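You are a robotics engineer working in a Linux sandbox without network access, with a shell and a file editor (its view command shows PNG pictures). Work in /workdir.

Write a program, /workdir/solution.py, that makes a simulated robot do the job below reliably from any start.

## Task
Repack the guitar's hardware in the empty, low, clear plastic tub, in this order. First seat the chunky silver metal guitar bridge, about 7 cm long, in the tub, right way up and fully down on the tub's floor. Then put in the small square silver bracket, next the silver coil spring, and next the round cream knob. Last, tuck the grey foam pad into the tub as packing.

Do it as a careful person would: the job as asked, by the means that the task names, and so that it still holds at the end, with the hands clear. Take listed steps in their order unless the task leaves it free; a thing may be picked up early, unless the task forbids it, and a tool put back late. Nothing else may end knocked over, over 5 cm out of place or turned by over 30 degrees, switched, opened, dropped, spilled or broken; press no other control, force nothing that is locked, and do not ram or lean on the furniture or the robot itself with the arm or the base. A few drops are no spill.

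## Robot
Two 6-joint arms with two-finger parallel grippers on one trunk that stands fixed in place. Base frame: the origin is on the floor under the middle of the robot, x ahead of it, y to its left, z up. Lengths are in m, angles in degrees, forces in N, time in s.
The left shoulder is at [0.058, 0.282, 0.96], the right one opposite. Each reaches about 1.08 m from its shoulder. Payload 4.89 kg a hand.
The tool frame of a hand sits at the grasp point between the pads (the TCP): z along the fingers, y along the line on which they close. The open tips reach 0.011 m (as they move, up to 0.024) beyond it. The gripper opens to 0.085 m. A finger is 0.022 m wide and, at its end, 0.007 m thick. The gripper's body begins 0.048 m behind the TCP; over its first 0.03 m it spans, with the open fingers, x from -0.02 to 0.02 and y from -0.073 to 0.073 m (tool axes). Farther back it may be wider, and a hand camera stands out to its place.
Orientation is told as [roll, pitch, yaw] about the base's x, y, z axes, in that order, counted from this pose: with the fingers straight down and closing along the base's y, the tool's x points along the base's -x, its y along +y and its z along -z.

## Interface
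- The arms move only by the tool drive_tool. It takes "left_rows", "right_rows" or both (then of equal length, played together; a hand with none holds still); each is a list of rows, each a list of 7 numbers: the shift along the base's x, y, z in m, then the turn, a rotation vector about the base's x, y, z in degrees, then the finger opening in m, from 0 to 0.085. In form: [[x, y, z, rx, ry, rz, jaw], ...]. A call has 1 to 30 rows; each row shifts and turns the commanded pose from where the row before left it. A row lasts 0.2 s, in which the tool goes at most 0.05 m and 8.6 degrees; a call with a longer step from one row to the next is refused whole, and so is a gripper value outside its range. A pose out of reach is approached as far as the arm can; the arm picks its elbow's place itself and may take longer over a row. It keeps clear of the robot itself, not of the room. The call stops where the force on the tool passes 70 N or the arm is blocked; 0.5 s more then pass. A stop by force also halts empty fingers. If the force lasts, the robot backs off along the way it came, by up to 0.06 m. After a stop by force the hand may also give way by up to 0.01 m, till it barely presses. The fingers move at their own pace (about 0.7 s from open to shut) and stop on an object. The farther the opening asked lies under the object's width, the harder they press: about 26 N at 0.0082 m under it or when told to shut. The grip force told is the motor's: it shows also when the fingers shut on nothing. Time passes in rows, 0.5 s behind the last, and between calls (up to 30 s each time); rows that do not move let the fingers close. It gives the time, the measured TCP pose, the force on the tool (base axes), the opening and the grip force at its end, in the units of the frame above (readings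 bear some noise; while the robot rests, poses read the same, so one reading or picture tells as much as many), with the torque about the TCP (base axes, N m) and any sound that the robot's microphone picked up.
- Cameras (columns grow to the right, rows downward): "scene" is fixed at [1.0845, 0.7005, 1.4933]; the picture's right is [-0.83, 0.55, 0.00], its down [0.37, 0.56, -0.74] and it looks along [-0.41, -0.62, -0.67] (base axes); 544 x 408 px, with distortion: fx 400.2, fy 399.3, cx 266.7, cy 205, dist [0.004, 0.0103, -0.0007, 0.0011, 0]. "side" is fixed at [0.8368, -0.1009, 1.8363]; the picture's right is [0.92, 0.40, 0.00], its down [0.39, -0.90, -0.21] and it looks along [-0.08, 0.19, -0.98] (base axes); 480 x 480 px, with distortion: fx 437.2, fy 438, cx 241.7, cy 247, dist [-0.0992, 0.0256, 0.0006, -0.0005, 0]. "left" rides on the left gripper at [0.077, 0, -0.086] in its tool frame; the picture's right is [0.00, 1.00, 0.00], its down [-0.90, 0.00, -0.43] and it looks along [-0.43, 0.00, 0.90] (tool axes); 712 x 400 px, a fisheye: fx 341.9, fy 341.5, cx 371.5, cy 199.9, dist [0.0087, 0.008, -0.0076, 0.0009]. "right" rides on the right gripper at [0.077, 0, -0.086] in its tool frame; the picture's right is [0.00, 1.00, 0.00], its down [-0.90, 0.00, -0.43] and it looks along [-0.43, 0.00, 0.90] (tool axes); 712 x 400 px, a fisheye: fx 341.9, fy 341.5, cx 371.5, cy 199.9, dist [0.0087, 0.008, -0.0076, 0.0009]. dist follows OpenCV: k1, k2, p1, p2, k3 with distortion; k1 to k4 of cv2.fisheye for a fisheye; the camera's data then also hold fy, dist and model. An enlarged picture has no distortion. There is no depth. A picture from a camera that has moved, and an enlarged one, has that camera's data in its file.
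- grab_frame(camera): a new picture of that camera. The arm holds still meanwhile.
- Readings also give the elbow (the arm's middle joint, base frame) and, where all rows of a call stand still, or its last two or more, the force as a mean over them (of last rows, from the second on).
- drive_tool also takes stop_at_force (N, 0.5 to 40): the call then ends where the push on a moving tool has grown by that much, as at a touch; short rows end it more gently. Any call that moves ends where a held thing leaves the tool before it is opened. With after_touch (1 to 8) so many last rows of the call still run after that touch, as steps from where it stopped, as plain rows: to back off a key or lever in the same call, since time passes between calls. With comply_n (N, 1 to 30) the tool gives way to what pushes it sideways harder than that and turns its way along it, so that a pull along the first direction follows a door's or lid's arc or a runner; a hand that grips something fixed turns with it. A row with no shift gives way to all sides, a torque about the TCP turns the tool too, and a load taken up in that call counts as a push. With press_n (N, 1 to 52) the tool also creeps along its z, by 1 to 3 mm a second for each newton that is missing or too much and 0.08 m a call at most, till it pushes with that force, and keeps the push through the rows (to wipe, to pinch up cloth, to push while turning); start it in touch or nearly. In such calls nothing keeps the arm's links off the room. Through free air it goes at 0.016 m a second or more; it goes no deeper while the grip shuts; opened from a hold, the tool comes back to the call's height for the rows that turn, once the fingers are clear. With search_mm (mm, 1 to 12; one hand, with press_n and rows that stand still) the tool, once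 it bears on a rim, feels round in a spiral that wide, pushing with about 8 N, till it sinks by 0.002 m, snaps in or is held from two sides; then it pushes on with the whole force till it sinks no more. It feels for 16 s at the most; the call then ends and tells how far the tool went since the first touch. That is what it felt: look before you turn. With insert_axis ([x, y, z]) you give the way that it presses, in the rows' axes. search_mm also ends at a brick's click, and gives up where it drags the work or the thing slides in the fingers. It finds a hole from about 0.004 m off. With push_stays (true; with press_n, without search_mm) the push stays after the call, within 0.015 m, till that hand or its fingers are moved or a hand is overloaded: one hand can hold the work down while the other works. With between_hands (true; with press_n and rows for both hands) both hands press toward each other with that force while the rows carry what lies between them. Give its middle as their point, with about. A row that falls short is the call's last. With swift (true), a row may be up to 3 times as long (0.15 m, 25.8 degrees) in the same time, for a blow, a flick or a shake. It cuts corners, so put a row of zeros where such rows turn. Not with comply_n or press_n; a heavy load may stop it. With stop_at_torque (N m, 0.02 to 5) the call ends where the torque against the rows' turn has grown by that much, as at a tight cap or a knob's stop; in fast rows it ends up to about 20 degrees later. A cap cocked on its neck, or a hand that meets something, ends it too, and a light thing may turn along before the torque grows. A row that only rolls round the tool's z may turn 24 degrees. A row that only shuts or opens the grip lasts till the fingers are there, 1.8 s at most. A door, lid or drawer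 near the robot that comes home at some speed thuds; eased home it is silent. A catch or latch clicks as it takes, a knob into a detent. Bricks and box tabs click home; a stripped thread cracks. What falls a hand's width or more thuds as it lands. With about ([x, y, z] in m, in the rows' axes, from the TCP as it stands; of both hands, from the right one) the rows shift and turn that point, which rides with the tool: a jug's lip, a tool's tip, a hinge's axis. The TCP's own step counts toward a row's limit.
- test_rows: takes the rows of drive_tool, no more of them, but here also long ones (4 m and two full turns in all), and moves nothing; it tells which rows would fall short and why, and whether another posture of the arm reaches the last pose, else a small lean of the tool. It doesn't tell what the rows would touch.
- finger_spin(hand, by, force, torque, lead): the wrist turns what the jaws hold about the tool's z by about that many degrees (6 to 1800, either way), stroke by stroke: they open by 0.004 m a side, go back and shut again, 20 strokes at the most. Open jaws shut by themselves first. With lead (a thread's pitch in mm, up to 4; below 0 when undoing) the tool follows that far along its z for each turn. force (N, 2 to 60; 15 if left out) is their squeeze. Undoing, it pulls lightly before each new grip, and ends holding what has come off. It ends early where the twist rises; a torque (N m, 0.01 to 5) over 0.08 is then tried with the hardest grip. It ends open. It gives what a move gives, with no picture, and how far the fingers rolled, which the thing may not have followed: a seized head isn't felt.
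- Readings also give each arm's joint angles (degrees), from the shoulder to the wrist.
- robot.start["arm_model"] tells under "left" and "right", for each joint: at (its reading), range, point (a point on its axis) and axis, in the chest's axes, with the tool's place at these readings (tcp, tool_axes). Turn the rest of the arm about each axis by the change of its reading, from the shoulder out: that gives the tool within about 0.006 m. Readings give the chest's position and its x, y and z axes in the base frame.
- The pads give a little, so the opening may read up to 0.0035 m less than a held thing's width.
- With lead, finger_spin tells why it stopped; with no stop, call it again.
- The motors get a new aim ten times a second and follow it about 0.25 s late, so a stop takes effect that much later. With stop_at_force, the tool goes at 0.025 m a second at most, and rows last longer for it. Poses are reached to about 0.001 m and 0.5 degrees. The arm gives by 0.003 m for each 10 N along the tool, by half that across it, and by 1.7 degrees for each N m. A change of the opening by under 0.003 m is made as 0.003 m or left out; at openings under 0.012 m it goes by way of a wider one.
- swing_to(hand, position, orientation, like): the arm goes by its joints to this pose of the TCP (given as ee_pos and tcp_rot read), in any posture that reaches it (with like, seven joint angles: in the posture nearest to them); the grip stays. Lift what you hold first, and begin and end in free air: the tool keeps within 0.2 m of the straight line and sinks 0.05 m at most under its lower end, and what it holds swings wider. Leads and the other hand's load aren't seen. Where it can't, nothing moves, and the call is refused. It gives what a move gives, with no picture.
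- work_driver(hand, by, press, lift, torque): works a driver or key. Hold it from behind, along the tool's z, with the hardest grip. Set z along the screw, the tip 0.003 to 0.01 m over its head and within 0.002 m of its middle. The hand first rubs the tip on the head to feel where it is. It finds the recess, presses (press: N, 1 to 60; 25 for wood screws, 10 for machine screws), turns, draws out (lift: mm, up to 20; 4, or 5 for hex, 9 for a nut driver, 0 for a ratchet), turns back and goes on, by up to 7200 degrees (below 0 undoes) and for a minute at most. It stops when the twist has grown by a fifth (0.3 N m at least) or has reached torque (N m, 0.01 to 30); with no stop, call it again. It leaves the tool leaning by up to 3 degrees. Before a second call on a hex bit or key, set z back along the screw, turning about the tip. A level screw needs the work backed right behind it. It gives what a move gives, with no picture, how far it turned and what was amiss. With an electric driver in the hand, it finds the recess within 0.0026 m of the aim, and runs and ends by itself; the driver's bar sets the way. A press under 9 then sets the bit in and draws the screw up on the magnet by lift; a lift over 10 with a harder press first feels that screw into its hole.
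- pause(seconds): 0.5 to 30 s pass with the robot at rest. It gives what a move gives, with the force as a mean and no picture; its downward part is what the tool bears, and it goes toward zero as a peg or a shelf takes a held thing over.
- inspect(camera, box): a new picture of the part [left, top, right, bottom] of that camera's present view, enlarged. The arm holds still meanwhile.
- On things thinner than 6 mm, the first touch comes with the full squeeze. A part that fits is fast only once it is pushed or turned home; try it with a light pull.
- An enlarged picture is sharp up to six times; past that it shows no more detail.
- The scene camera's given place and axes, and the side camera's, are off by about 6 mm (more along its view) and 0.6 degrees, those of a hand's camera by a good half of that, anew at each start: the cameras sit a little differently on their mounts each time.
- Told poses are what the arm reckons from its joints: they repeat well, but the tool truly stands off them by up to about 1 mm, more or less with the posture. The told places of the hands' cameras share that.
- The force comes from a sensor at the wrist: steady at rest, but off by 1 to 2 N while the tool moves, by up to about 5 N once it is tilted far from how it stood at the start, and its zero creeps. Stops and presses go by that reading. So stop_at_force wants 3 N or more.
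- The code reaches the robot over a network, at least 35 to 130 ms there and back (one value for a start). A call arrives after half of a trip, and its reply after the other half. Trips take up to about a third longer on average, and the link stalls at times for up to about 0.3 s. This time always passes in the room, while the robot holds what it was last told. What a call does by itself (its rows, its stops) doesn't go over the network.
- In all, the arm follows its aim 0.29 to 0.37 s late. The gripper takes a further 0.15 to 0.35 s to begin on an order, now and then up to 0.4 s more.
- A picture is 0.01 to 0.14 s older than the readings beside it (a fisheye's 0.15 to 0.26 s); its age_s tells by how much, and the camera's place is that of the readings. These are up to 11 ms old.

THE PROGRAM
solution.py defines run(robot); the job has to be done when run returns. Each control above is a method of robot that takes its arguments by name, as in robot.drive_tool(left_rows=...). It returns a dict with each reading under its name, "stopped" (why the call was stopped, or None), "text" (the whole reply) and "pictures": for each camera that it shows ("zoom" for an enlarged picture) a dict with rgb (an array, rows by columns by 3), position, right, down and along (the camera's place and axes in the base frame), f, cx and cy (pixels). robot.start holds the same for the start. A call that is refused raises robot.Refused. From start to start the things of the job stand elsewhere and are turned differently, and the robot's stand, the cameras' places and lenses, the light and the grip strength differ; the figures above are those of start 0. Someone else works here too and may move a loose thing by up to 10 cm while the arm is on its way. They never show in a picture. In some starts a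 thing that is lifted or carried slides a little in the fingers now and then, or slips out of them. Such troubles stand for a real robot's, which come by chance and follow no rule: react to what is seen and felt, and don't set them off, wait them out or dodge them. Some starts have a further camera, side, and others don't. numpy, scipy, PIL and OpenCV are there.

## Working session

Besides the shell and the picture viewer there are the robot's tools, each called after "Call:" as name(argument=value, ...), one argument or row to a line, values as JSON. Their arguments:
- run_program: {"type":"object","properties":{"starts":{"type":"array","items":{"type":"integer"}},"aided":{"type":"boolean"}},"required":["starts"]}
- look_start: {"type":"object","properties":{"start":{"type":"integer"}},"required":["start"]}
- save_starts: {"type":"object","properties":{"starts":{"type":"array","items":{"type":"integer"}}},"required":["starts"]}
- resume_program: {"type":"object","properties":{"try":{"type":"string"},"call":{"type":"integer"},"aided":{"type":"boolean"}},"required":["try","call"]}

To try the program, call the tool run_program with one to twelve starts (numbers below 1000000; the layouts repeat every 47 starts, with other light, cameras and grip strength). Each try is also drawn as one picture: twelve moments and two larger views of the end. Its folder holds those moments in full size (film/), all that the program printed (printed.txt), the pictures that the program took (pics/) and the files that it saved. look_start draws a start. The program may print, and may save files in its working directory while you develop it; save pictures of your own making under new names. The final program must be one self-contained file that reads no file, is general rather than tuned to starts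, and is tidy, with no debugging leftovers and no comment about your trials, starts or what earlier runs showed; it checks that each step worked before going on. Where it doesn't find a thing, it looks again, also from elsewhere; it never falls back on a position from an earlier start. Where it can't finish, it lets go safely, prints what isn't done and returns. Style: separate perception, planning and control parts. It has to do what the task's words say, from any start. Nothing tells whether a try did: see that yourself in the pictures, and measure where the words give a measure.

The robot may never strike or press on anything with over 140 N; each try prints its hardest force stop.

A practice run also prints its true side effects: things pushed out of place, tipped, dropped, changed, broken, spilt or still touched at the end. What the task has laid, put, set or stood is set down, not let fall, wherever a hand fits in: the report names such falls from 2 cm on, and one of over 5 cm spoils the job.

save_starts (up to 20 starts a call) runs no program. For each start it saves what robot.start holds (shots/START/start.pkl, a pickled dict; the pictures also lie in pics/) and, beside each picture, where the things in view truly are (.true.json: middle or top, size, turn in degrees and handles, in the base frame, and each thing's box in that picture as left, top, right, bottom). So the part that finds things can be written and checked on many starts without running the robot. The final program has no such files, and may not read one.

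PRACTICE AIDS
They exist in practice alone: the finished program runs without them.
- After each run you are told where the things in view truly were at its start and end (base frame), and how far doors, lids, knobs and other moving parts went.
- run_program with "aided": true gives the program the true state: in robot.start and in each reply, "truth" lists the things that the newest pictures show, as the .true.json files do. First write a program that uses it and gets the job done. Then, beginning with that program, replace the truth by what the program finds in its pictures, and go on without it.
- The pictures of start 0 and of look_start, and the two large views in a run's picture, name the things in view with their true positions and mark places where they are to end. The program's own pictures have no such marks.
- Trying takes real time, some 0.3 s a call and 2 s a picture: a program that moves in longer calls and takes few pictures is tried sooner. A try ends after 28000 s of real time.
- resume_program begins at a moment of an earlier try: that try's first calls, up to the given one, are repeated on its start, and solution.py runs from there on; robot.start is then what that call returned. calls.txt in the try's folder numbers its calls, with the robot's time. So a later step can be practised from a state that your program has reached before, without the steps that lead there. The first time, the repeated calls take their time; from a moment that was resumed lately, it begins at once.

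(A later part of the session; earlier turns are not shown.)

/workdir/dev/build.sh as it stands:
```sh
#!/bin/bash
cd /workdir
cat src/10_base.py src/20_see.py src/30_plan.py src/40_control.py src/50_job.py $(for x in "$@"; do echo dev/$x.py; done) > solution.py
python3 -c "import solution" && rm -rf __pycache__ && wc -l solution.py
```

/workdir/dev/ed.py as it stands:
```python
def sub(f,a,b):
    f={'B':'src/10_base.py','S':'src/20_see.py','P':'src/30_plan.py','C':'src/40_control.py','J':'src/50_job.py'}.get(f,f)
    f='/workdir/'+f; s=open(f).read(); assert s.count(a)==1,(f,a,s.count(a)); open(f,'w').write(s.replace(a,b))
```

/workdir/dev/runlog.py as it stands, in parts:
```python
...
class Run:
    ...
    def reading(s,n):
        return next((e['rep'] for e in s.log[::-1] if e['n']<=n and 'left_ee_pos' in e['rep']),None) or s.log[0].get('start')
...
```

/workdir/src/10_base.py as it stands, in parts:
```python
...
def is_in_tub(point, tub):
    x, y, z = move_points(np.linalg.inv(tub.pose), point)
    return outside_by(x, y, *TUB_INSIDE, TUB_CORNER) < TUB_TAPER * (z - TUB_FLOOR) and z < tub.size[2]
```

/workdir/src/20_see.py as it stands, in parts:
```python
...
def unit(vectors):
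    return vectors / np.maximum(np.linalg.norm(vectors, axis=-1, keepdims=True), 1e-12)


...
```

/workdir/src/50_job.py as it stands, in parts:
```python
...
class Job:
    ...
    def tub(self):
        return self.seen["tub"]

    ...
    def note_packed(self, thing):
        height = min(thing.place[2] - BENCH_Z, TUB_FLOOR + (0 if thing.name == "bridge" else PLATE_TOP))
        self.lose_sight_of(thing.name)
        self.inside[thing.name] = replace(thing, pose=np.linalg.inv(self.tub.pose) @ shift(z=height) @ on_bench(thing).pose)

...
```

```bash
cd /workdir; ls runs/023_start152 runs/023_start154; sed -n 1,60p runs/023_start152/trace.txt | cut -c1-200; cat dev/runlog.py; python3 - <<'E'
import pickle
L=pickle.load(open('/workdir/runs/023_start152/log.pkl','rb'))
for e in L[:24]:
    for t in e['rep'].get('truth',[]):
        if 'tub' in t['name']: print(e['n'],e['name'],e['rep'].get('time'),t.get('centre'),t.get('yaw'))
E
```

```text
runs/023_start152:
calls.txt
film
film.png
log.pkl
pics
printed.txt
solution.py
trace.txt

runs/023_start154:
calls.txt
film
film.png
log.pkl
pics
printed.txt
solution.py
trace.txt
      #1 t0 inspect {'camera': 'scene', 'box': [247, 275, 335, 363]}
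  _search -> tub[ 938.6 -147.8  800. ] y-44 t0.0 s0.70 [err [-9.4  6.2  0. ] yaw 0.3 @1]
      #2 t0 inspect {'camera': 'scene', 'box': [206, 248, 273, 315]}
  _search -> bridge[ 792.5 -174.6  800. ] y53 t0.0 s0.98 [err [-9.5  4.4 -0.2] yaw 0.1 @2]
      #3 t0 inspect {'camera': 'scene', 'box': [211, 302, 259, 350]}
  _search -> knob[ 879.6 -243.7  800. ] y0 t0.0 s0.97 [err [-8.4  4.3  0.1] yaw 87.0 @3]
      #4 t0 inspect {'camera': 'scene', 'box': [270, 216, 312, 257]}
  _search -> bracket[757.8   5.4 800. ] y-2 t0.0 s0.97 [err [-11.2   6.4  -0.1] yaw -0.4 @4]
      #5 t0 inspect {'camera': 'scene', 'box': [366, 187, 418, 238]}
  _search -> pad[864.7 257.2 800. ] y-2 t0.0 s0.95 [err [-11.3   9.2   0. ] yaw -2.1 @5]
      #6 t0 inspect {'camera': 'scene', 'box': [340, 239, 389, 288]}
  _search -> spring[928.1  86.2 800. ] y-5 t0.0 s0.89 [err [-10.9   8.2   0. ] yaw -0.0 @6]
  survey -> 
    tub[ 948.7 -151.2  800. ] y-44 t0.0 s0.70 [err [0.7 2.8 0. ] yaw 0.3 @6]
    bridge[ 802.5 -177.9  800. ] y53 t0.0 s0.98 [err [ 0.5  1.1 -0.2] yaw 0.1 @6]
    bracket[767.9   2.1 800. ] y-2 t0.0 s0.97 [err [-1.1  3.1 -0.1] yaw -0.4 @6]
    spring[938.2  82.9 800. ] y-5 t0.0 s0.89 [err [-0.8  4.9  0. ] yaw -0.0 @6]
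    knob[ 889.7 -247.   800. ] y0 t0.0 s0.97 [err [1.7 1.  0.1] yaw 87.0 @6]
    pad[874.8 253.8 800. ] y-2 t0.0 s0.95 [err [-1.2  5.8  0. ] yaw -2.1 @6]
pack(bridge)
take(Pick(right bridge[ 802.5 -177.9  800. ] y53 t0.0 s0.98 [err [ 0.5  1.1 -0.2] yaw 0.1 @6] w34 lean15 c2))
      #7 t28 l 14r d[ -18  207 -131] j85 -> [ 500.5  420.4 1020.5] w85.1 g0.2 f[0.1, 0.0, 0.4]  
      #8 t31 r 16r d[ 149  161 -219] j85 -> [ 799.6 -182.1  879.6] w85.1 g0.1 f[-0.2, -0.7, -0.3]  
      #9 t31 inspect {'camera': 'right', 'box': [236, 46, 506, 316]}
  look_closely -> (bridge[ 801.4 -179.6  800. ] y53 t0.0 s0.97 [err [-0.6 -0.6 -0.2] yaw 0.0 @9], .)
      #10 t36 r 3r d[0 0 0] j48 -> [ 799.6 -182.1  879.6] w48.1 g0.0 f[-0.4, -0.7, -0.2]  
      #11 t37 r 4r d[-1 -1  0] j48 -> [ 798.5 -183.4  879.6] w48.1 g0.1 f[-0.4, -0.6, -0.6]  
      #12 t41 r 14r d[  0   0 -50] j48 F4 -> [ 798.7 -183.3  829.4] w48.1 g0.1 f[-0.2, -0.7, 0.0]  
  lower -> -0.0005
      #13 t42 r 3r d[0 0 0] j22 -> [ 798.7 -183.3  829.4] w34.0 g22.0 f[0.2, -1.0, 0.6]  
  close_on -> True
      #14 t45 r 8r d[ 0  0 57] j22 -> [ 798.6 -183.1  885.6] w34.0 g21.7 f[-0.2, -0.7, -2.1]  
put_in(right, Drop(at [ 949. -151.  803.] y-44 fall0 c3))
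      #15 t47 r 20r d[147  35   0] j22 -> [ 865.3 -167.6  889.8] w21.8 g0.1 f[0.2, -0.3, -0.6] stopped in row 8 (right hand): the held thing left the tool; the commanded pose is now the measured one 
      #16 t48 r 2r d[0 0 0] j22 -> [ 865.3 -167.6  889.5] w21.8 g0.0 f[0.2, -0.1, -0.4]  
bridge: the bridge slipped out
account_for(right)
      #17 t51 r 3r d[0 0 0] j85 -> [ 865.3 -167.6  889.5] w84.7 g0.1 f[-0.1, 0.0, -0.5]  
examine(right, bridge[ 867.4 -167.1  859.3] y10 t5.0 s0.00 [err [15.3 13.  59. ] yaw 14.8 @17])
      #18 t51 inspect {'camera': 'right', 'box': [246, 169, 501, 399]}
      #19 t51 grab_frame {'camera': 'right'}
      #20 t51 inspect {'camera': 'right', 'box': [398, 180, 628, 399]}
  look_closely -> (tub[936.2 -55.5 800. ] y-44 t0.0 s0.76 [err [-1.8 -0.5  0. ] yaw -0.1 @20], .)
  bridge_in_tub -> None
      #21 t51 inspect {'camera': 'right', 'box': [243, 48, 498, 303]}
  look_closely -> (bridge[ 852.7 -179.1  800. ] y-5 t0.0 s0.97 [err [-0.3  0.9 -0.2] yaw 0.4 @21], .)
pack(bridge)
take(Pick(left bridge[ 852.7 -179.1  800. ] y-5 t0.0 s0.97 [err [-0.3  0.9 -0.2] yaw 0.4 @21] w34 lean25 c4))
      #22 t67 r 21r d[-365 -252  131] j85 -> [ 500.6 -419.6 1021.1] w84.7 g0.1 f[-0.4, 0.3, -0.2]  
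      #23 t74 l 29r d[ 345 -599 -140] j85 -> [ 845.4 -179.6  881.1] w85.1 g0.1 f[-1.3, 0.1, 1.3]  
      #24 t74 inspect {'camera': 'left', 'box': [235, 21, 509, 295]}
  look_closely -> (bridge[ 851.7 -179.6  800. ] y-4 t0.0 s0.95 [err [-1.3  0.4 -0.2] yaw 0.6 @24], .)
      #25 t78 l 3r d[0 0 0] j48 -> [ 845.4 -179.6  881.2] w48.5 g0.1 f[-1.6, 0.2, 1.4]  
      #26 t82 l 15r d[ -1   1 -52] j48 F4 -> [ 844.8 -179.   828.9] w48.5 g0.0 f[-1.3, -0.5, 1.9]  
  lower -> -0.0004
      #27 t84 l 3r d[0 0 0] j22 -> [ 844.8 -179.   829. ] w34.0 g21.9 f[-1.3, -0.1, 1.8]  
  close_on -> True
      #28 t86 l 8r d[ 0  0 56] j22 -> [ 844.9 -178.8  885.3] w34.0 g21.9 f[-1.3, -0.4, -0.6]  
put_in(left, Drop(at [936. -55. 803.] y-44 fall2 c5))
      #29 t89 l 13r d[ 86 128   0] j22 -> [931.6 -50.4 885.6] w34.0 g21.7 f[-1.3, -0.7, 0.0]  
from vw import *
import functools,sys
class Run:
    def __init__(s,name):
        s.dir=glob.glob(f'/workdir/runs/*{name}')[-1] if not name[0].isdigit() or '_' in name else sorted(glob.glob(f'/workdir/runs/*_start{name}'))[-1]
        s.log=pickle.load(open(s.dir+'/log.pkl','rb')); s.startno=int(s.dir.split('start')[-1])
        files=sorted(f for f in glob.glob(s.dir+'/pics/*.png') if not os.path.basename(f).startswith('000'))
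        s.file=dict(zip([e['n'] for e in s.log if e['name'] in('inspect','grab_frame')],files)); s.by={e['n']:e for e in s.log}
    def pic(s,n):
        f=s.dir+f'/pics/000_{n}.png' if isinstance(n,str) else s.file[n]
        return {**json.load(open(f[:-3]+'json')),'rgb':cv2.imread(f)[...,::-1].copy()}
    def cam(s,n): return n if isinstance(n,str) else s.by[n]['kw']['camera']
    def reading(s,n):
        return next((e['rep'] for e in s.log[::-1] if e['n']<=n and 'left_ee_pos' in e['rep']),None) or s.log[0].get('start')
    @functools.cache
    def mount(s,h):
        st=s.log[0]['rep'] if s.log[0]['n']==0 else start(s.startno)
        return calibrate_mount(s.pic(h),tool_in(st,h),st[h+'_grip_width']) if h in SIDE else np.eye(4)
    def view(s,n):
        c=s.cam(n); v=View.of(s.pic(n),s.mount(c))
        if c in SIDE and not isinstance(n,str):
            r=s.reading(n); hide_gripper(v,tool_in(r,c),r[c+'_grip_width'])
        return v
    def truth(s,n): return {NAMES[t['name']]:t for t in s.by[n]['rep'].get('truth',[]) if t['name'] in NAMES and 'centre' in t}
np.set_printoptions(precision=2,suppress=True,linewidth=170)
if __name__=='__main__':
    R=Run(sys.argv[1]); ns=[int(a) if a.isdigit() else a for a in sys.argv[2:]] or list(R.file)
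    c=2 if len(ns)<=4 else 3 if len(ns)<=6 else 4 if len(ns)<=12 else 6
    sheet([R.pic(n)['rgb'][...,::-1].copy() for n in ns],'/workdir/view/a.png',c,1500//c if c>2 else 620,None,[f'#{n} {R.cam(n)}' for n in ns])
0 start 0.0 None 140.0
0 start 0.0 [0.948, -0.154, 0.824] 136.0
1 inspect None None 140.0
1 inspect None [0.948, -0.154, 0.824] 136.0
2 inspect None None 140.0
2 inspect None [0.948, -0.154, 0.824] 136.0
3 inspect None None 140.0
3 inspect None [0.948, -0.154, 0.824] 136.0
4 inspect None None 140.0
4 inspect None [0.948, -0.154, 0.824] 136.0
5 inspect None None 140.0
5 inspect None [0.948, -0.154, 0.824] 136.0
6 inspect None None 140.0
6 inspect None [0.948, -0.154, 0.824] 136.0
7 drive_tool 27.5 None 140.0
7 drive_tool 27.5 [0.948, -0.154, 0.824] 136.0
8 drive_tool 31.4 None 140.0
8 drive_tool 31.4 [0.948, -0.154, 0.824] 136.0
9 inspect None None 140.0
9 inspect None [0.948, -0.154, 0.824] 136.0
10 drive_tool 35.6 None 140.0
10 drive_tool 35.6 [0.948, -0.154, 0.824] 136.0
11 drive_tool 37.1 None 140.0
11 drive_tool 37.1 [0.948, -0.154, 0.824] 136.0
12 drive_tool 40.6 None 140.0
12 drive_tool 40.6 [0.948, -0.154, 0.824] 136.0
13 drive_tool 42.5 None 140.0
13 drive_tool 42.5 [0.948, -0.154, 0.824] 136.0
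14 drive_tool 44.9 None 140.0
14 drive_tool 44.9 [0.948, -0.154, 0.824] 136.0
15 drive_tool 47.1 None 140.0
15 drive_tool 47.1 [0.938, -0.055, 0.824] 136.0
16 drive_tool 48.2 None 140.0
16 drive_tool 48.2 [0.938, -0.055, 0.824] 136.0
17 drive_tool 50.8 None 140.0
17 drive_tool 50.8 [0.938, -0.055, 0.824] 136.0
18 inspect None None 140.0
18 inspect None [0.938, -0.055, 0.824] 136.0
19 grab_frame None None 140.0
19 grab_frame None [0.938, -0.055, 0.824] 136.0
20 inspect None None 140.0
20 inspect None [0.938, -0.055, 0.824] 136.0
21 inspect None None 140.0
21 inspect None [0.938, -0.055, 0.824] 136.0
22 drive_tool 67.2 None 140.0
22 drive_tool 67.2 [0.938, -0.055, 0.824] 136.0
23 drive_tool 73.8 None 140.0
23 drive_tool 73.8 [0.938, -0.055, 0.824] 136.0
```

```bash
cd /workdir; grep -n -i -B6 -A40 "slipped" runs/023_start154/trace.txt | cut -c1-220 | head -120
```

```text
64-      #31 t88 l 3r d[0 0 0] j9 -> [792.3 177.3 824. ] w21.1 g35.7 f[0.1, -0.2, 0.6]  
65-  close_on -> True
66-      #32 t90 l 8r d[ 0  0 57] j9 -> [792.4 177.6 881.3] w21.1 g36.0 f[0.6, -0.6, -0.4]  
67-put_in(left, Drop(at [893.  82. 816.] y-33 fall0 c4))
68-      #33 t92 l 10r d[101 -95   0] j9 -> [877.6  96.2 880.9] w9.2 g0.0 f[0.0, 0.0, 0.2] stopped in row 6 (left hand): the held thing left the tool; the commanded pose is now the measured one 
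69-      #34 t93 l 2r d[0 0 0] j9 -> [877.4  96.5 881. ] w9.2 g0.1 f[0.1, -0.2, 0.3]  ['heard: thud, thud']
70:bracket: the bracket slipped out
71-      #35 t94 l 4r d[ 0  0 10] j9 -> [877.1  96.5 890.3] w9.2 g0.0 f[-0.4, -0.8, 0.4]  
72-account_for(left)
73-      #36 t96 l 3r d[0 0 0] j85 -> [877.   96.5 890.2] w85.1 g0.0 f[-0.1, -0.5, 0.0]  
74-examine(left, bracket[877.4  96.5 856.1] y-30 t0.1 s0.00 [err [367.4  64.5 856. ] yaw 80.3 @36])
75-      #37 t96 inspect {'camera': 'left', 'box': [209, 39, 537, 367]}
76-  look_closely -> (tub[877.5 100.7 800. ] y-33 t0.0 s0.95 [err [-1.5 -1.3  0. ] yaw -0.3 @37], .)
77-      #38 t96 inspect {'camera': 'left', 'box': [293, 116, 440, 263]}
78-      #39 t96 grab_frame {'camera': 'left'}
79-      #40 t96 inspect {'camera': 'left', 'box': [286, 69, 440, 223]}
80-  look_closely -> (None, None)
81-pack(bracket)
82-search(bracket)
83-      #41 t100 l 8r d[0 0 0] j85 -> [877.   96.4 890.2] w85.1 g0.1 f[0.2, -0.4, 0.1]  
84-examine(left, bracket[877.4  96.5 856.1] y-30 t0.1 s0.00 [err [367.4  64.5 856. ] yaw 80.3 @41])
85-      #42 t100 inspect {'camera': 'left', 'box': [210, 42, 537, 369]}
86-  look_closely -> (tub[877.3 100.9 800. ] y-33 t0.0 s0.95 [err [-1.7 -1.1  0. ] yaw -0.3 @42], .)
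87-      #43 t100 inspect {'camera': 'left', 'box': [292, 116, 440, 263]}
88-      #44 t100 grab_frame {'camera': 'left'}
89-      #45 t100 inspect {'camera': 'left', 'box': [276, 164, 414, 302]}
90-  look_closely -> (None, None)
91-      #46 t106 l 23r d[-377  324  130] j85 -> [ 501.6  420.  1019.5] w85.1 g0.1 f[-0.1, -0.2, 0.6]  
92-      #47 t106 grab_frame {'camera': 'scene'}
93-      #48 t106 inspect {'camera': 'scene', 'box': [256, 105, 300, 150]}
94-      #49 t106 inspect {'camera': 'scene', 'box': [253, 111, 297, 156]}
95-      #50 t106 inspect {'camera': 'scene', 'box': [256, 109, 300, 153]}
96-  _search -> None
97-      #51 t112 l 20r d[ 318 -300  -20] j85 -> [819.8 120.5 999.9] w85.1 g0.1 f[0.3, -0.4, 0.3]  
98-      #52 t112 grab_frame {'camera': 'left'}
99-      #53 t112 inspect {'camera': 'left', 'box': [486, 172, 582, 268]}
100-      #54 t112 inspect {'camera': 'left', 'box': [98, 235, 172, 309]}
101-      #55 t112 inspect {'camera': 'left', 'box': [109, 233, 185, 309]}
102-  _search -> None
103-      #56 t119 l 15r d[  0 300   0] j85 -> [819.7 420.1 999.7] w85.1 g0.0 f[-0.5, -0.4, 0.1]  
104-      #57 t119 grab_frame {'camera': 'left'}
105-  _search -> None
106-      #58 t124 l 16r d[-320    0   20] j85 -> [ 499.2  419.6 1019.8] w85.1 g0.1 f[-0.2, -0.2, 0.4]  
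107-      #59 t128 r 20r d[320 300 -20] j85 -> [ 820.6 -120.7 1000. ] w85.1 g0.1 f[-0.6, -0.4, 0.0]  
108-      #60 t128 grab_frame {'camera': 'right'}
109-      #61 t128 inspect {'camera': 'right', 'box': [599, 257, 665, 324]}
110-      #62 t128 inspect {'camera': 'right', 'box': [218, 168, 323, 274]}
```

```bash
cd /workdir; python3 - <<'E'
import pickle,glob,numpy as np
for f in sorted(glob.glob('runs/*/log.pkl')):
    try: L=pickle.load(open(f,'rb'))
    except Exception as e: continue
    last=None
    for i,e in enumerate(L):
        for t in e['rep'].get('truth',[]):
            if t['name']=='clear hardware tub' and t.get('centre'):
                c=np.array(t['centre']); y=t['yaw']
                if last is not None and np.linalg.norm(c-last[0])>0.012:
                    kw=e['kw']
                    if kw.get('stop_at_force')!=10:
                        st=[x['rep'].get('stopped') for x in L[max(0,i-2):i+1]]
                        slip=any(s and 'left the tool' in s for s in st)
                        print(f.split('/')[1],e['n'],'d',np.round((c-last[0])*1e3),'|%.0f|'%(np.linalg.norm(c-last[0])*1e3),'dyaw',round((y-last[1]+90)%180-90),'SLIP' if slip else '', 'last seen',last[2])
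                last=(c,y,e['n'])
E
```

```text
Traceback (most recent call last):
  File "<stdin>", line 7, in <module>
TypeError: tuple indices must be integers or slices, not str
```

```bash
cd /workdir; python3 - <<'E'
import pickle,glob,numpy as np
for f in sorted(glob.glob('runs/*/log.pkl')):
    try: L=pickle.load(open(f,'rb'))
    except Exception as e: continue
    if not L or not isinstance(L[0],dict): continue
    last=None
    for i,e in enumerate(L):
        for t in e['rep'].get('truth',[]):
            if t['name']=='clear hardware tub' and t.get('centre'):
                c=np.array(t['centre']); y=t['yaw']
                if last is not None and np.linalg.norm(c-last[0])>0.012:
                    kw=e['kw']
                    if kw.get('stop_at_force')!=10:
                        st=[x['rep'].get('stopped') for x in L[max(0,i-2):i+1]]
                        slip=any(s and 'left the tool' in s for s in st)
                        print(f.split('/')[1],e['n'],'d',np.round((c-last[0])*1e3),'|%.0f|'%(np.linalg.norm(c-last[0])*1e3),'dyaw',round((y-last[1]+90)%180-90),'SLIP' if slip else '', 'last seen',last[2])
                last=(c,y,e['n'])
E
```

```text
Traceback (most recent call last):
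  File "<stdin>", line 8, in <module>
KeyError: 'rep'
```

```bash
cd /workdir; python3 - <<'E'
import pickle,glob,numpy as np
for f in sorted(glob.glob('runs/*/log.pkl')):
    try: L=pickle.load(open(f,'rb'))
    except Exception as e: continue
    if not L or not isinstance(L[0],dict) or 'rep' not in L[0]: continue
    last=None
    for i,e in enumerate(L):
        for t in e['rep'].get('truth',[]):
            if t['name']=='clear hardware tub' and t.get('centre'):
                c=np.array(t['centre']); y=t['yaw']
                if last is not None and np.linalg.norm(c-last[0])>0.012:
                    kw=e['kw']
                    if kw.get('stop_at_force')!=10:
                        st=[x['rep'].get('stopped') for x in L[max(0,i-2):i+1]]
                        slip=any(s and 'left the tool' in s for s in st)
                        print(f.split('/')[1],e['n'],'d',np.round((c-last[0])*1e3),'|%.0f|'%(np.linalg.norm(c-last[0])*1e3),'dyaw',round((y-last[1]+90)%180-90),'SLIP' if slip else '', 'last seen',last[2])
                last=(c,y,e['n'])
E
```

```text
011_start27 26 d [-46.  40.   0.] |61| dyaw 4 SLIP last seen 25
013_start69 15 d [15. 57.  0.] |59| dyaw -14  last seen 14
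013_start70 15 d [ 19. -11.   0.] |22| dyaw 3  last seen 14
013_start70 133 d [8. 9. 0.] |12| dyaw -1  last seen 132
013_start71 15 d [-3. 16.  0.] |16| dyaw -1  last seen 14
013_start72 15 d [29. 47.  0.] |55| dyaw -2  last seen 14
013_start72 35 d [-3. 20.  0.] |20| dyaw -13  last seen 34
013_start73 15 d [ 5. 21.  0.] |22| dyaw 14  last seen 14
013_start73 46 d [ 47. -21.   0.] |51| dyaw 26  last seen 45
013_start73 75 d [13. -3.  0.] |13| dyaw 13  last seen 74
013_start75 14 d [15. 12.  0.] |19| dyaw 20  last seen 13
013_start75 29 d [17. 22.  0.] |28| dyaw -2  last seen 28
013_start77 62 d [  1. -73.   0.] |73| dyaw -35  last seen 61
013_start78 15 d [ 77. -11.   0.] |78| dyaw 20  last seen 14
013_start78 42 d [55. 10.  0.] |56| dyaw -3  last seen 41
017_start79 45 d [-13.  51.   0.] |53| dyaw 0  last seen 44
017_start81 55 d [15. 16.  0.] |22| dyaw -19  last seen 54
017_start82 45 d [ 61. -39.   0.] |72| dyaw 29  last seen 44
017_start82 87 d [ 31. -11.   0.] |33| dyaw -3  last seen 86
017_start86 32 d [ 31. -28.   0.] |42| dyaw 12  last seen 31
023_start152 15 d [-10.  99.   0.] |100| dyaw 0 SLIP last seen 14
023_start152 101 d [-18.  16.   0.] |24| dyaw 0  last seen 100
023_start152 112 d [23. 26.  0.] |35| dyaw -1  last seen 111
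```

```bash
cd /workdir; python3 - <<'E'
import pickle,glob,numpy as np
for f in sorted(glob.glob('runs/*/log.pkl')):
    try: L=pickle.load(open(f,'rb'))
    except Exception as e: continue
    if not L or not isinstance(L[0],dict) or 'rep' not in L[0]: continue
    last=None
    def get(e,n):
        return next((np.array(t['centre']) for t in e['rep'].get('truth',[]) if t['name']==n and t.get('centre')),None)
    for i,e in enumerate(L):
        for t in e['rep'].get('truth',[]):
            if t['name']=='clear hardware tub' and t.get('centre'):
                c=np.array(t['centre']); y=t['yaw']
                if last is not None and np.linalg.norm(c-last[0])>0.012 and e['kw'].get('stop_at_force')!=10:
                    b0=get(L[i-1],'guitar bridge'); b=get(L[min(i+2,len(L)-1)],'guitar bridge')
                    d=(c-last[0])[:2]
                    if b is not None and b0 is not None:
                        a=(last[0]-b)[:2]; a0=(last[0]-b0)[:2]
                        print(f.split('/')[1],e['n'],'|%.0f|'%(np.linalg.norm(d)*1e3),'bridge z before %.0f'%(b0[2]*1e3),'dist to old tub %.0f'%(np.linalg.norm(a)*1e3),'new tub %.0f'%(np.linalg.norm((c-b)[:2])*1e3),'cos rest %.2f'%(d@a/np.linalg.norm(d)/np.linalg.norm(a)),'cos before %.2f'%(d@a0/np.linalg.norm(d)/np.linalg.norm(a0)))
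                last=(c,y,e['n'])
E
grep -l "thud" runs/*/trace.txt | wc -l; grep -h -B1 -A1 "thud" runs/02[0-3]*/trace.txt | cut -c1-200 | head -120
```

```text
011_start27 26 |61| bridge z before 866 dist to old tub 127 new tub 185 cos rest 0.94 cos before 0.93
013_start69 15 |59| bridge z before 867 dist to old tub 42 new tub 88 cos rest 0.50 cos before 0.79
013_start70 15 |22| bridge z before 867 dist to old tub 23 new tub 1 cos rest -1.00 cos before -0.99
013_start70 133 |12| bridge z before 815 dist to old tub 11 new tub 1 cos rest -1.00 cos before -0.66
013_start71 15 |16| bridge z before 866 dist to old tub 61 new tub 78 cos rest 1.00 cos before 1.00
013_start72 15 |55| bridge z before 866 dist to old tub 43 new tub 91 cos rest 0.72 cos before 1.00
013_start72 35 |20| bridge z before 868 dist to old tub 62 new tub 79 cos rest 0.81 cos before 1.00
013_start73 15 |22| bridge z before 866 dist to old tub 52 new tub 74 cos rest 0.99 cos before 0.84
013_start73 46 |51| bridge z before 867 dist to old tub 34 new tub 85 cos rest 1.00 cos before 0.99
013_start73 75 |13| bridge z before 866 dist to old tub 103 new tub 108 cos rest 0.34 cos before 0.78
013_start75 14 |19| bridge z before 867 dist to old tub 89 new tub 101 cos rest 0.56 cos before 0.82
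013_start75 29 |28| bridge z before 866 dist to old tub 59 new tub 84 cos rest 0.85 cos before 0.85
013_start77 62 |73| bridge z before 867 dist to old tub 33 new tub 98 cos rest 0.70 cos before 0.99
013_start78 15 |78| bridge z before 868 dist to old tub 39 new tub 116 cos rest 0.99 cos before 0.89
013_start78 42 |56| bridge z before 866 dist to old tub 42 new tub 87 cos rest 0.54 cos before 0.93
017_start79 45 |53| bridge z before 816 dist to old tub 151 new tub 99 cos rest -0.99 cos before -0.99
017_start81 55 |22| bridge z before 867 dist to old tub 38 new tub 18 cos rest -0.95 cos before -0.24
017_start82 45 |72| bridge z before 866 dist to old tub 43 new tub 111 cos rest 0.85 cos before 0.98
017_start82 87 |33| bridge z before 815 dist to old tub 28 new tub 5 cos rest -1.00 cos before -0.94
017_start86 32 |42| bridge z before 867 dist to old tub 44 new tub 84 cos rest 0.89 cos before 0.95
023_start152 15 |100| bridge z before 867 dist to old tub 98 new tub 151 cos rest 0.17 cos before 0.07
023_start152 101 |24| bridge z before 815 dist to old tub 21 new tub 5 cos rest -0.99 cos before -0.39
023_start152 112 |35| bridge z before 815 dist to old tub 33 new tub 4 cos rest -0.99 cos before -0.78
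4
      #67 t172 l 26r d[26  0 -5] j12 -> [859.5 112.  879.9] w22.7 g29.1 f[-0.2, 2.3, 1.7]  
      #68 t175 l 8r d[0 0 0] j36 -> [859.5 112.  879.9] w36.0 g0.1 f[-0.3, 2.4, 2.0]  ['heard: thud']
      #69 t175 inspect {'camera': 'scene', 'box': [287, 190, 386, 289]}
--
      #31 t100 l 26r d[ 39 -13  -4] j12 -> [859.6 300.1 880.3] w23.2 g31.6 f[-0.4, 0.6, 2.2]  
      #32 t103 l 8r d[0 0 0] j36 -> [859.6 300.1 880.3] w36.4 g0.1 f[-0.2, 0.8, 2.3]  ['heard: thud']
      #33 t103 inspect {'camera': 'scene', 'box': [321, 111, 412, 202]}
--
      #33 t92 l 10r d[101 -95   0] j9 -> [877.6  96.2 880.9] w9.2 g0.0 f[0.0, 0.0, 0.2] stopped in row 6 (left hand): the held thing left the tool; the commanded pose is now the measured one 
      #34 t93 l 2r d[0 0 0] j9 -> [877.4  96.5 881. ] w9.2 g0.1 f[0.1, -0.2, 0.3]  ['heard: thud, thud']
bracket: the bracket slipped out
```

```bash
cd /workdir; python3 - <<'E'
import pickle
L=pickle.load(open('runs/023_start154/log.pkl','rb'))
for e in L[33:36]:
    print({k:v for k,v in e['rep'].items() if k not in('truth','text')}.keys())
print(L[34]['rep']['text'][:1500])
print({k:v for k,v in L[34]['rep'].items() if k in('heard','sound','sounds')})
E
cat dev/ed.py; grep -c "slipped out" runs/02[0-3]*/trace.txt | grep -v ":0"
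```

```text
dict_keys(['stopped', 'time', 'left_ee_pos', 'left_tcp_rot', 'left_contact_force', 'left_torque', 'left_grip_width', 'left_finger_force', 'left_joint angles', 'left_elbow', 'right_ee_pos', 'right_tcp_rot', 'right_contact_force', 'right_torque', 'right_grip_width', 'right_finger_force', 'right_joint angles', 'right_elbow', "left joints allow a turn about the tool's z of", 'chest position', 'chest axes', 'stopped in row 6 (left hand)'])
dict_keys(['stopped', 'time', 'left_ee_pos', 'left_tcp_rot', 'left_contact_force', 'left_mean force', 'left_torque', 'left_grip_width', 'left_finger_force', 'left_joint angles', 'left_elbow', 'right_ee_pos', 'right_tcp_rot', 'right_contact_force', 'right_mean force', 'right_torque', 'right_grip_width', 'right_finger_force', 'right_joint angles', 'right_elbow', "left joints allow a turn about the tool's z of", 'chest position', 'chest axes', 'heard'])
dict_keys(['stopped', 'time', 'left_ee_pos', 'left_tcp_rot', 'left_contact_force', 'left_mean force', 'left_torque', 'left_grip_width', 'left_finger_force', 'left_joint angles', 'left_elbow', 'right_ee_pos', 'right_tcp_rot', 'right_contact_force', 'right_mean force', 'right_torque', 'right_grip_width', 'right_finger_force', 'right_joint angles', 'right_elbow', "left joints allow a turn about the tool's z of", 'chest position', 'chest axes'])
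time: 92.9
left_ee_pos: [0.8774, 0.0965, 0.881]
left_tcp_rot: [0.0, 0.1, -29.7]
left_contact_force: [0.1, -0.2, 0.3]
left_mean force: [0.0, -0.34, 0.21]
left_torque: [0.02, 0.03, -0.01]
left_grip_width: 0.0092
left_finger_force: 0.1
left_joint angles: [12.9, 63.0, 0.0, 31.4, 94.2, 90.1, -16.9]
left_elbow: [0.428, 0.329, 1.1532]
right_ee_pos: [0.4997, -0.42, 1.0198]
right_tcp_rot: [0.0, -0.2, -0.1]
right_contact_force: [0.6, -1.5, -0.3]
right_mean force: [0.48, -1.36, -0.17]
right_torque: [0.19, 0.07, 0.0]
right_grip_width: 0.0851
right_finger_force: 0.1
right_joint angles: [-17.7, -7.4, 0.0, 115.2, 108.0, 90.0, -17.7]
right_elbow: [0.01, -0.397, 1.3812]
left joints allow a turn about the tool's z of: [150.0, -190.0]
chest position: [0.0, 0.0, 0.9601]
chest axes: [[1.0, 0.0, 0.0], [0.0, 1.0, 0.0], [0.0, 0.0, 1.0]]
heard: thud, thud
{'heard': 'thud, thud'}
def sub(f,a,b):
    f={'B':'src/10_base.py','S':'src/20_see.py','P':'src/30_plan.py','C':'src/40_control.py','J':'src/50_job.py'}.get(f,f)
    f='/workdir/'+f; s=open(f).read(); assert s.count(a)==1,(f,a,s.count(a)); open(f,'w').write(s.replace(a,b))
runs/020_start128/trace.txt:1
runs/020_start130/trace.txt:1
runs/020_start136/trace.txt:1
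runs/020_start137/trace.txt:2
runs/020_start138/trace.txt:1
runs/021_start127/trace.txt:2
runs/021_start130/trace.txt:1
runs/021_start138/trace.txt:1
runs/022_start142/trace.txt:1
runs/022_start148/trace.txt:1
runs/023_start152/trace.txt:1
runs/023_start154/trace.txt:1
runs/023_start161/trace.txt:1
```

```bash
cd /workdir; cp -r src src_bak_023; cd dev; python3 - <<'E'
from ed import sub
sub('C','''        self.left_behind = None  # what is out of the hand, at its likeliest pose, until it has been looked for
''','''        self.left_behind = None  # what is out of the hand, at its likeliest pose, until it has been looked for
        self.heard_thud = False  # then it has fallen farther than into the tub
''')
sub('C','''            if self.reading["stopped"]:
                return self.reading["stopped"]
''','''            self.heard_thud |= "thud" in self.reading.get("heard", "")
            if self.reading["stopped"]:
                return self.reading["stopped"]
''')
sub('J','''        if name == "bridge":
            self.astray += (self.tub.place - tub_was) * fell_at_tub
''','''        if name == "bridge":  # falling on the rim, it knocks the tub away from where it lands
            moved, away = self.tub.place - tub_was, tub_was - self.seen[name].place
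            self.astray += moved * (fell_at_tub and unit(moved[:2]) @ unit(away[:2]) > 0.3)
''')
sub('J','''        elif laid_in or fell_at_tub:
            self.lost_over_tub[name] = thing
        arm.left_behind = None
''','''        elif (laid_in or fell_at_tub) and not arm.heard_thud:
            self.lost_over_tub[name] = thing
        arm.left_behind, arm.heard_thud = None, False
''')
E
cd ..; dev/build.sh spy; python3 -m pyflakes src/*.py 2>/dev/null | head -3
```

```text
1692 solution.py
```

```bash
cd /workdir; for f in $(grep -l "thud" runs/*/trace.txt); do echo == $f; grep -A8 "thud" $f | cut -c1-170; tail -3 $f | cut -c1-150; done
```

```text
== runs/013_start77/trace.txt
      #94 t232 r 15r d[57 94  1] j29 -> [806.4 -19.6 880.9] w29.2 g0.0 f[0.2, -0.5, 0.1]  ['heard: thud, thud']
      #95 t234 r 3r d[0 0 0] j9 -> [806.4 -19.6 880.9] w8.4 g0.1 f[0.0, -0.4, 0.4]  
      #96 t234 inspect {'camera': 'scene', 'box': [172, 190, 331, 349]}
LANDED bracket {'name': 'jack bracket', 'centre': [0.362, 0.093, 0.002], 'size': [0.024, 0.021, 0.004], 'yaw': -137.0, 'tilt': 180, 'foot_top_z': [0.0, 0.003], 'n': 96} T
bracket: the bracket slipped out
      #97 t235 r 4r d[ 0  0 10] j9 -> [806.3 -19.5 890.7] w8.4 g0.1 f[0.0, -0.3, 0.0]  
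account_for(right)
      #98 t238 r 3r d[0 0 0] j85 -> [806.3 -19.5 890.6] w84.8 g0.1 f[-0.2, -0.5, 0.0]  
      #99 t238 inspect {'camera': 'right', 'box': [209, 0, 556, 336]}
Stopped, as the spring is nowhere to be seen. Not packed: spring, knob, pad.
withdraw()
      #217 t407 r 16r d[-320    0   20] j85 -> [ 499.7 -419.1 1020. ] w84.8 g0.1 f[0.5, -0.6, -0.3]  
== runs/021_start132/trace.txt
      #68 t175 l 8r d[0 0 0] j36 -> [859.5 112.  879.9] w36.0 g0.1 f[-0.3, 2.4, 2.0]  ['heard: thud']
      #69 t175 inspect {'camera': 'scene', 'box': [287, 190, 386, 289]}
LANDED {'name': 'control knob', 'centre': [0.256, 0.081, 0.01], 'size': [0.024, 0.023, 0.012], 'yaw': -100.0, 'tilt': 76, 'foot_top_z': [-0.008, 0.027], 'n': 69}
knob: tumbled
      #70 t176 l 4r d[ 0  0 10] j36 -> [859.4 111.8 889.1] w36.5 g0.2 f[0.7, 2.4, 2.1]  
account_for(left)
      #71 t178 l 3r d[0 0 0] j85 -> [859.4 111.8 889.1] w85.3 g0.2 f[0.5, 2.1, 1.9]  
examine(left, knob[849.5  85.3 871.4] y57 t89.7 s0.00 [err [595.7  10.  861.4] yaw -22.7 @71])
      #72 t178 inspect {'camera': 'left', 'box': [300, 195, 445, 340]}
Stopped, as the knob is nowhere to be seen. Not packed: knob.
withdraw()
      #109 t242 r 16r d[-320   -1   20] j85 -> [ 500.5 -420.7 1019.4] w85.3 g0.0 f[0.4, 0.7, 0.2]  
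== runs/021_start134/trace.txt
      #32 t103 l 8r d[0 0 0] j36 -> [859.6 300.1 880.3] w36.4 g0.1 f[-0.2, 0.8, 2.3]  ['heard: thud']
      #33 t103 inspect {'camera': 'scene', 'box': [321, 111, 412, 202]}
LANDED {'name': 'control knob', 'centre': [-0.687, -0.078, 0.022], 'size': [0.024, 0.023, 0.012], 'yaw': 52.0, 'tilt': 84, 'foot_top_z': [0.006, 0.039], 'n': 33}
knob: tumbled
      #34 t105 l 4r d[0 0 9] j36 -> [859.7 300.3 888.8] w36.4 g0.1 f[-0.5, 0.9, 2.7]  
account_for(left)
      #35 t107 l 3r d[0 0 0] j85 -> [859.7 300.3 888.8] w85.1 g0.0 f[-0.4, 1.0, 2.9]  
examine(left, knob[851.9 272.6 872. ] y-106 t90.1 s0.00 [err [1602.6  455.5  862. ] yaw -5.6 @35])
      #36 t107 inspect {'camera': 'left', 'box': [298, 200, 437, 339]}
Stopped, as the knob is nowhere to be seen. Not packed: knob.
withdraw()
      #73 t172 r 16r d[-321    0   19] j85 -> [ 499.5 -419.6 1019.2] w85.1 g0.1 f[0.3, 0.1, -0.1]  
== runs/023_start154/trace.txt
      #34 t93 l 2r d[0 0 0] j9 -> [877.4  96.5 881. ] w9.2 g0.1 f[0.1, -0.2, 0.3]  ['heard: thud, thud']
bracket: the bracket slipped out
      #35 t94 l 4r d[ 0  0 10] j9 -> [877.1  96.5 890.3] w9.2 g0.0 f[-0.4, -0.8, 0.4]  
account_for(left)
      #36 t96 l 3r d[0 0 0] j85 -> [877.   96.5 890.2] w85.1 g0.0 f[-0.1, -0.5, 0.0]  
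examine(left, bracket[877.4  96.5 856.1] y-30 t0.1 s0.00 [err [367.4  64.5 856. ] yaw 80.3 @36])
      #37 t96 inspect {'camera': 'left', 'box': [209, 39, 537, 367]}
  look_closely -> (tub[877.5 100.7 800. ] y-33 t0.0 s0.95 [err [-1.5 -1.3  0. ] yaw -0.3 @37], .)
      #38 t96 inspect {'camera': 'left', 'box': [293, 116, 440, 263]}
All five things are in the tub.
withdraw()
      #133 t265 l 22r d[-370  318  132] j85 -> [ 499.9  420.3 1020.5] w85.1 g0.1 f[0.3, -0.7, 0.5]  
```

```bash
cd /workdir/dev; python3 - <<'E'
from ed import sub
sub('J','''        elif laid_in and not found and is_in_tub(thing.middle, self.tub):
            self.note_packed(thing)
        elif (laid_in or fell_at_tub) and not arm.heard_thud:
            self.lost_over_tub[name] = thing
''','''        elif not arm.heard_thud:
            if laid_in and not found and is_in_tub(thing.middle, self.tub):
                self.note_packed(thing)
            elif laid_in or fell_at_tub:
                self.lost_over_tub[name] = thing
''')
E
cd ..; dev/build.sh spy
```

```text
1693 solution.py
```

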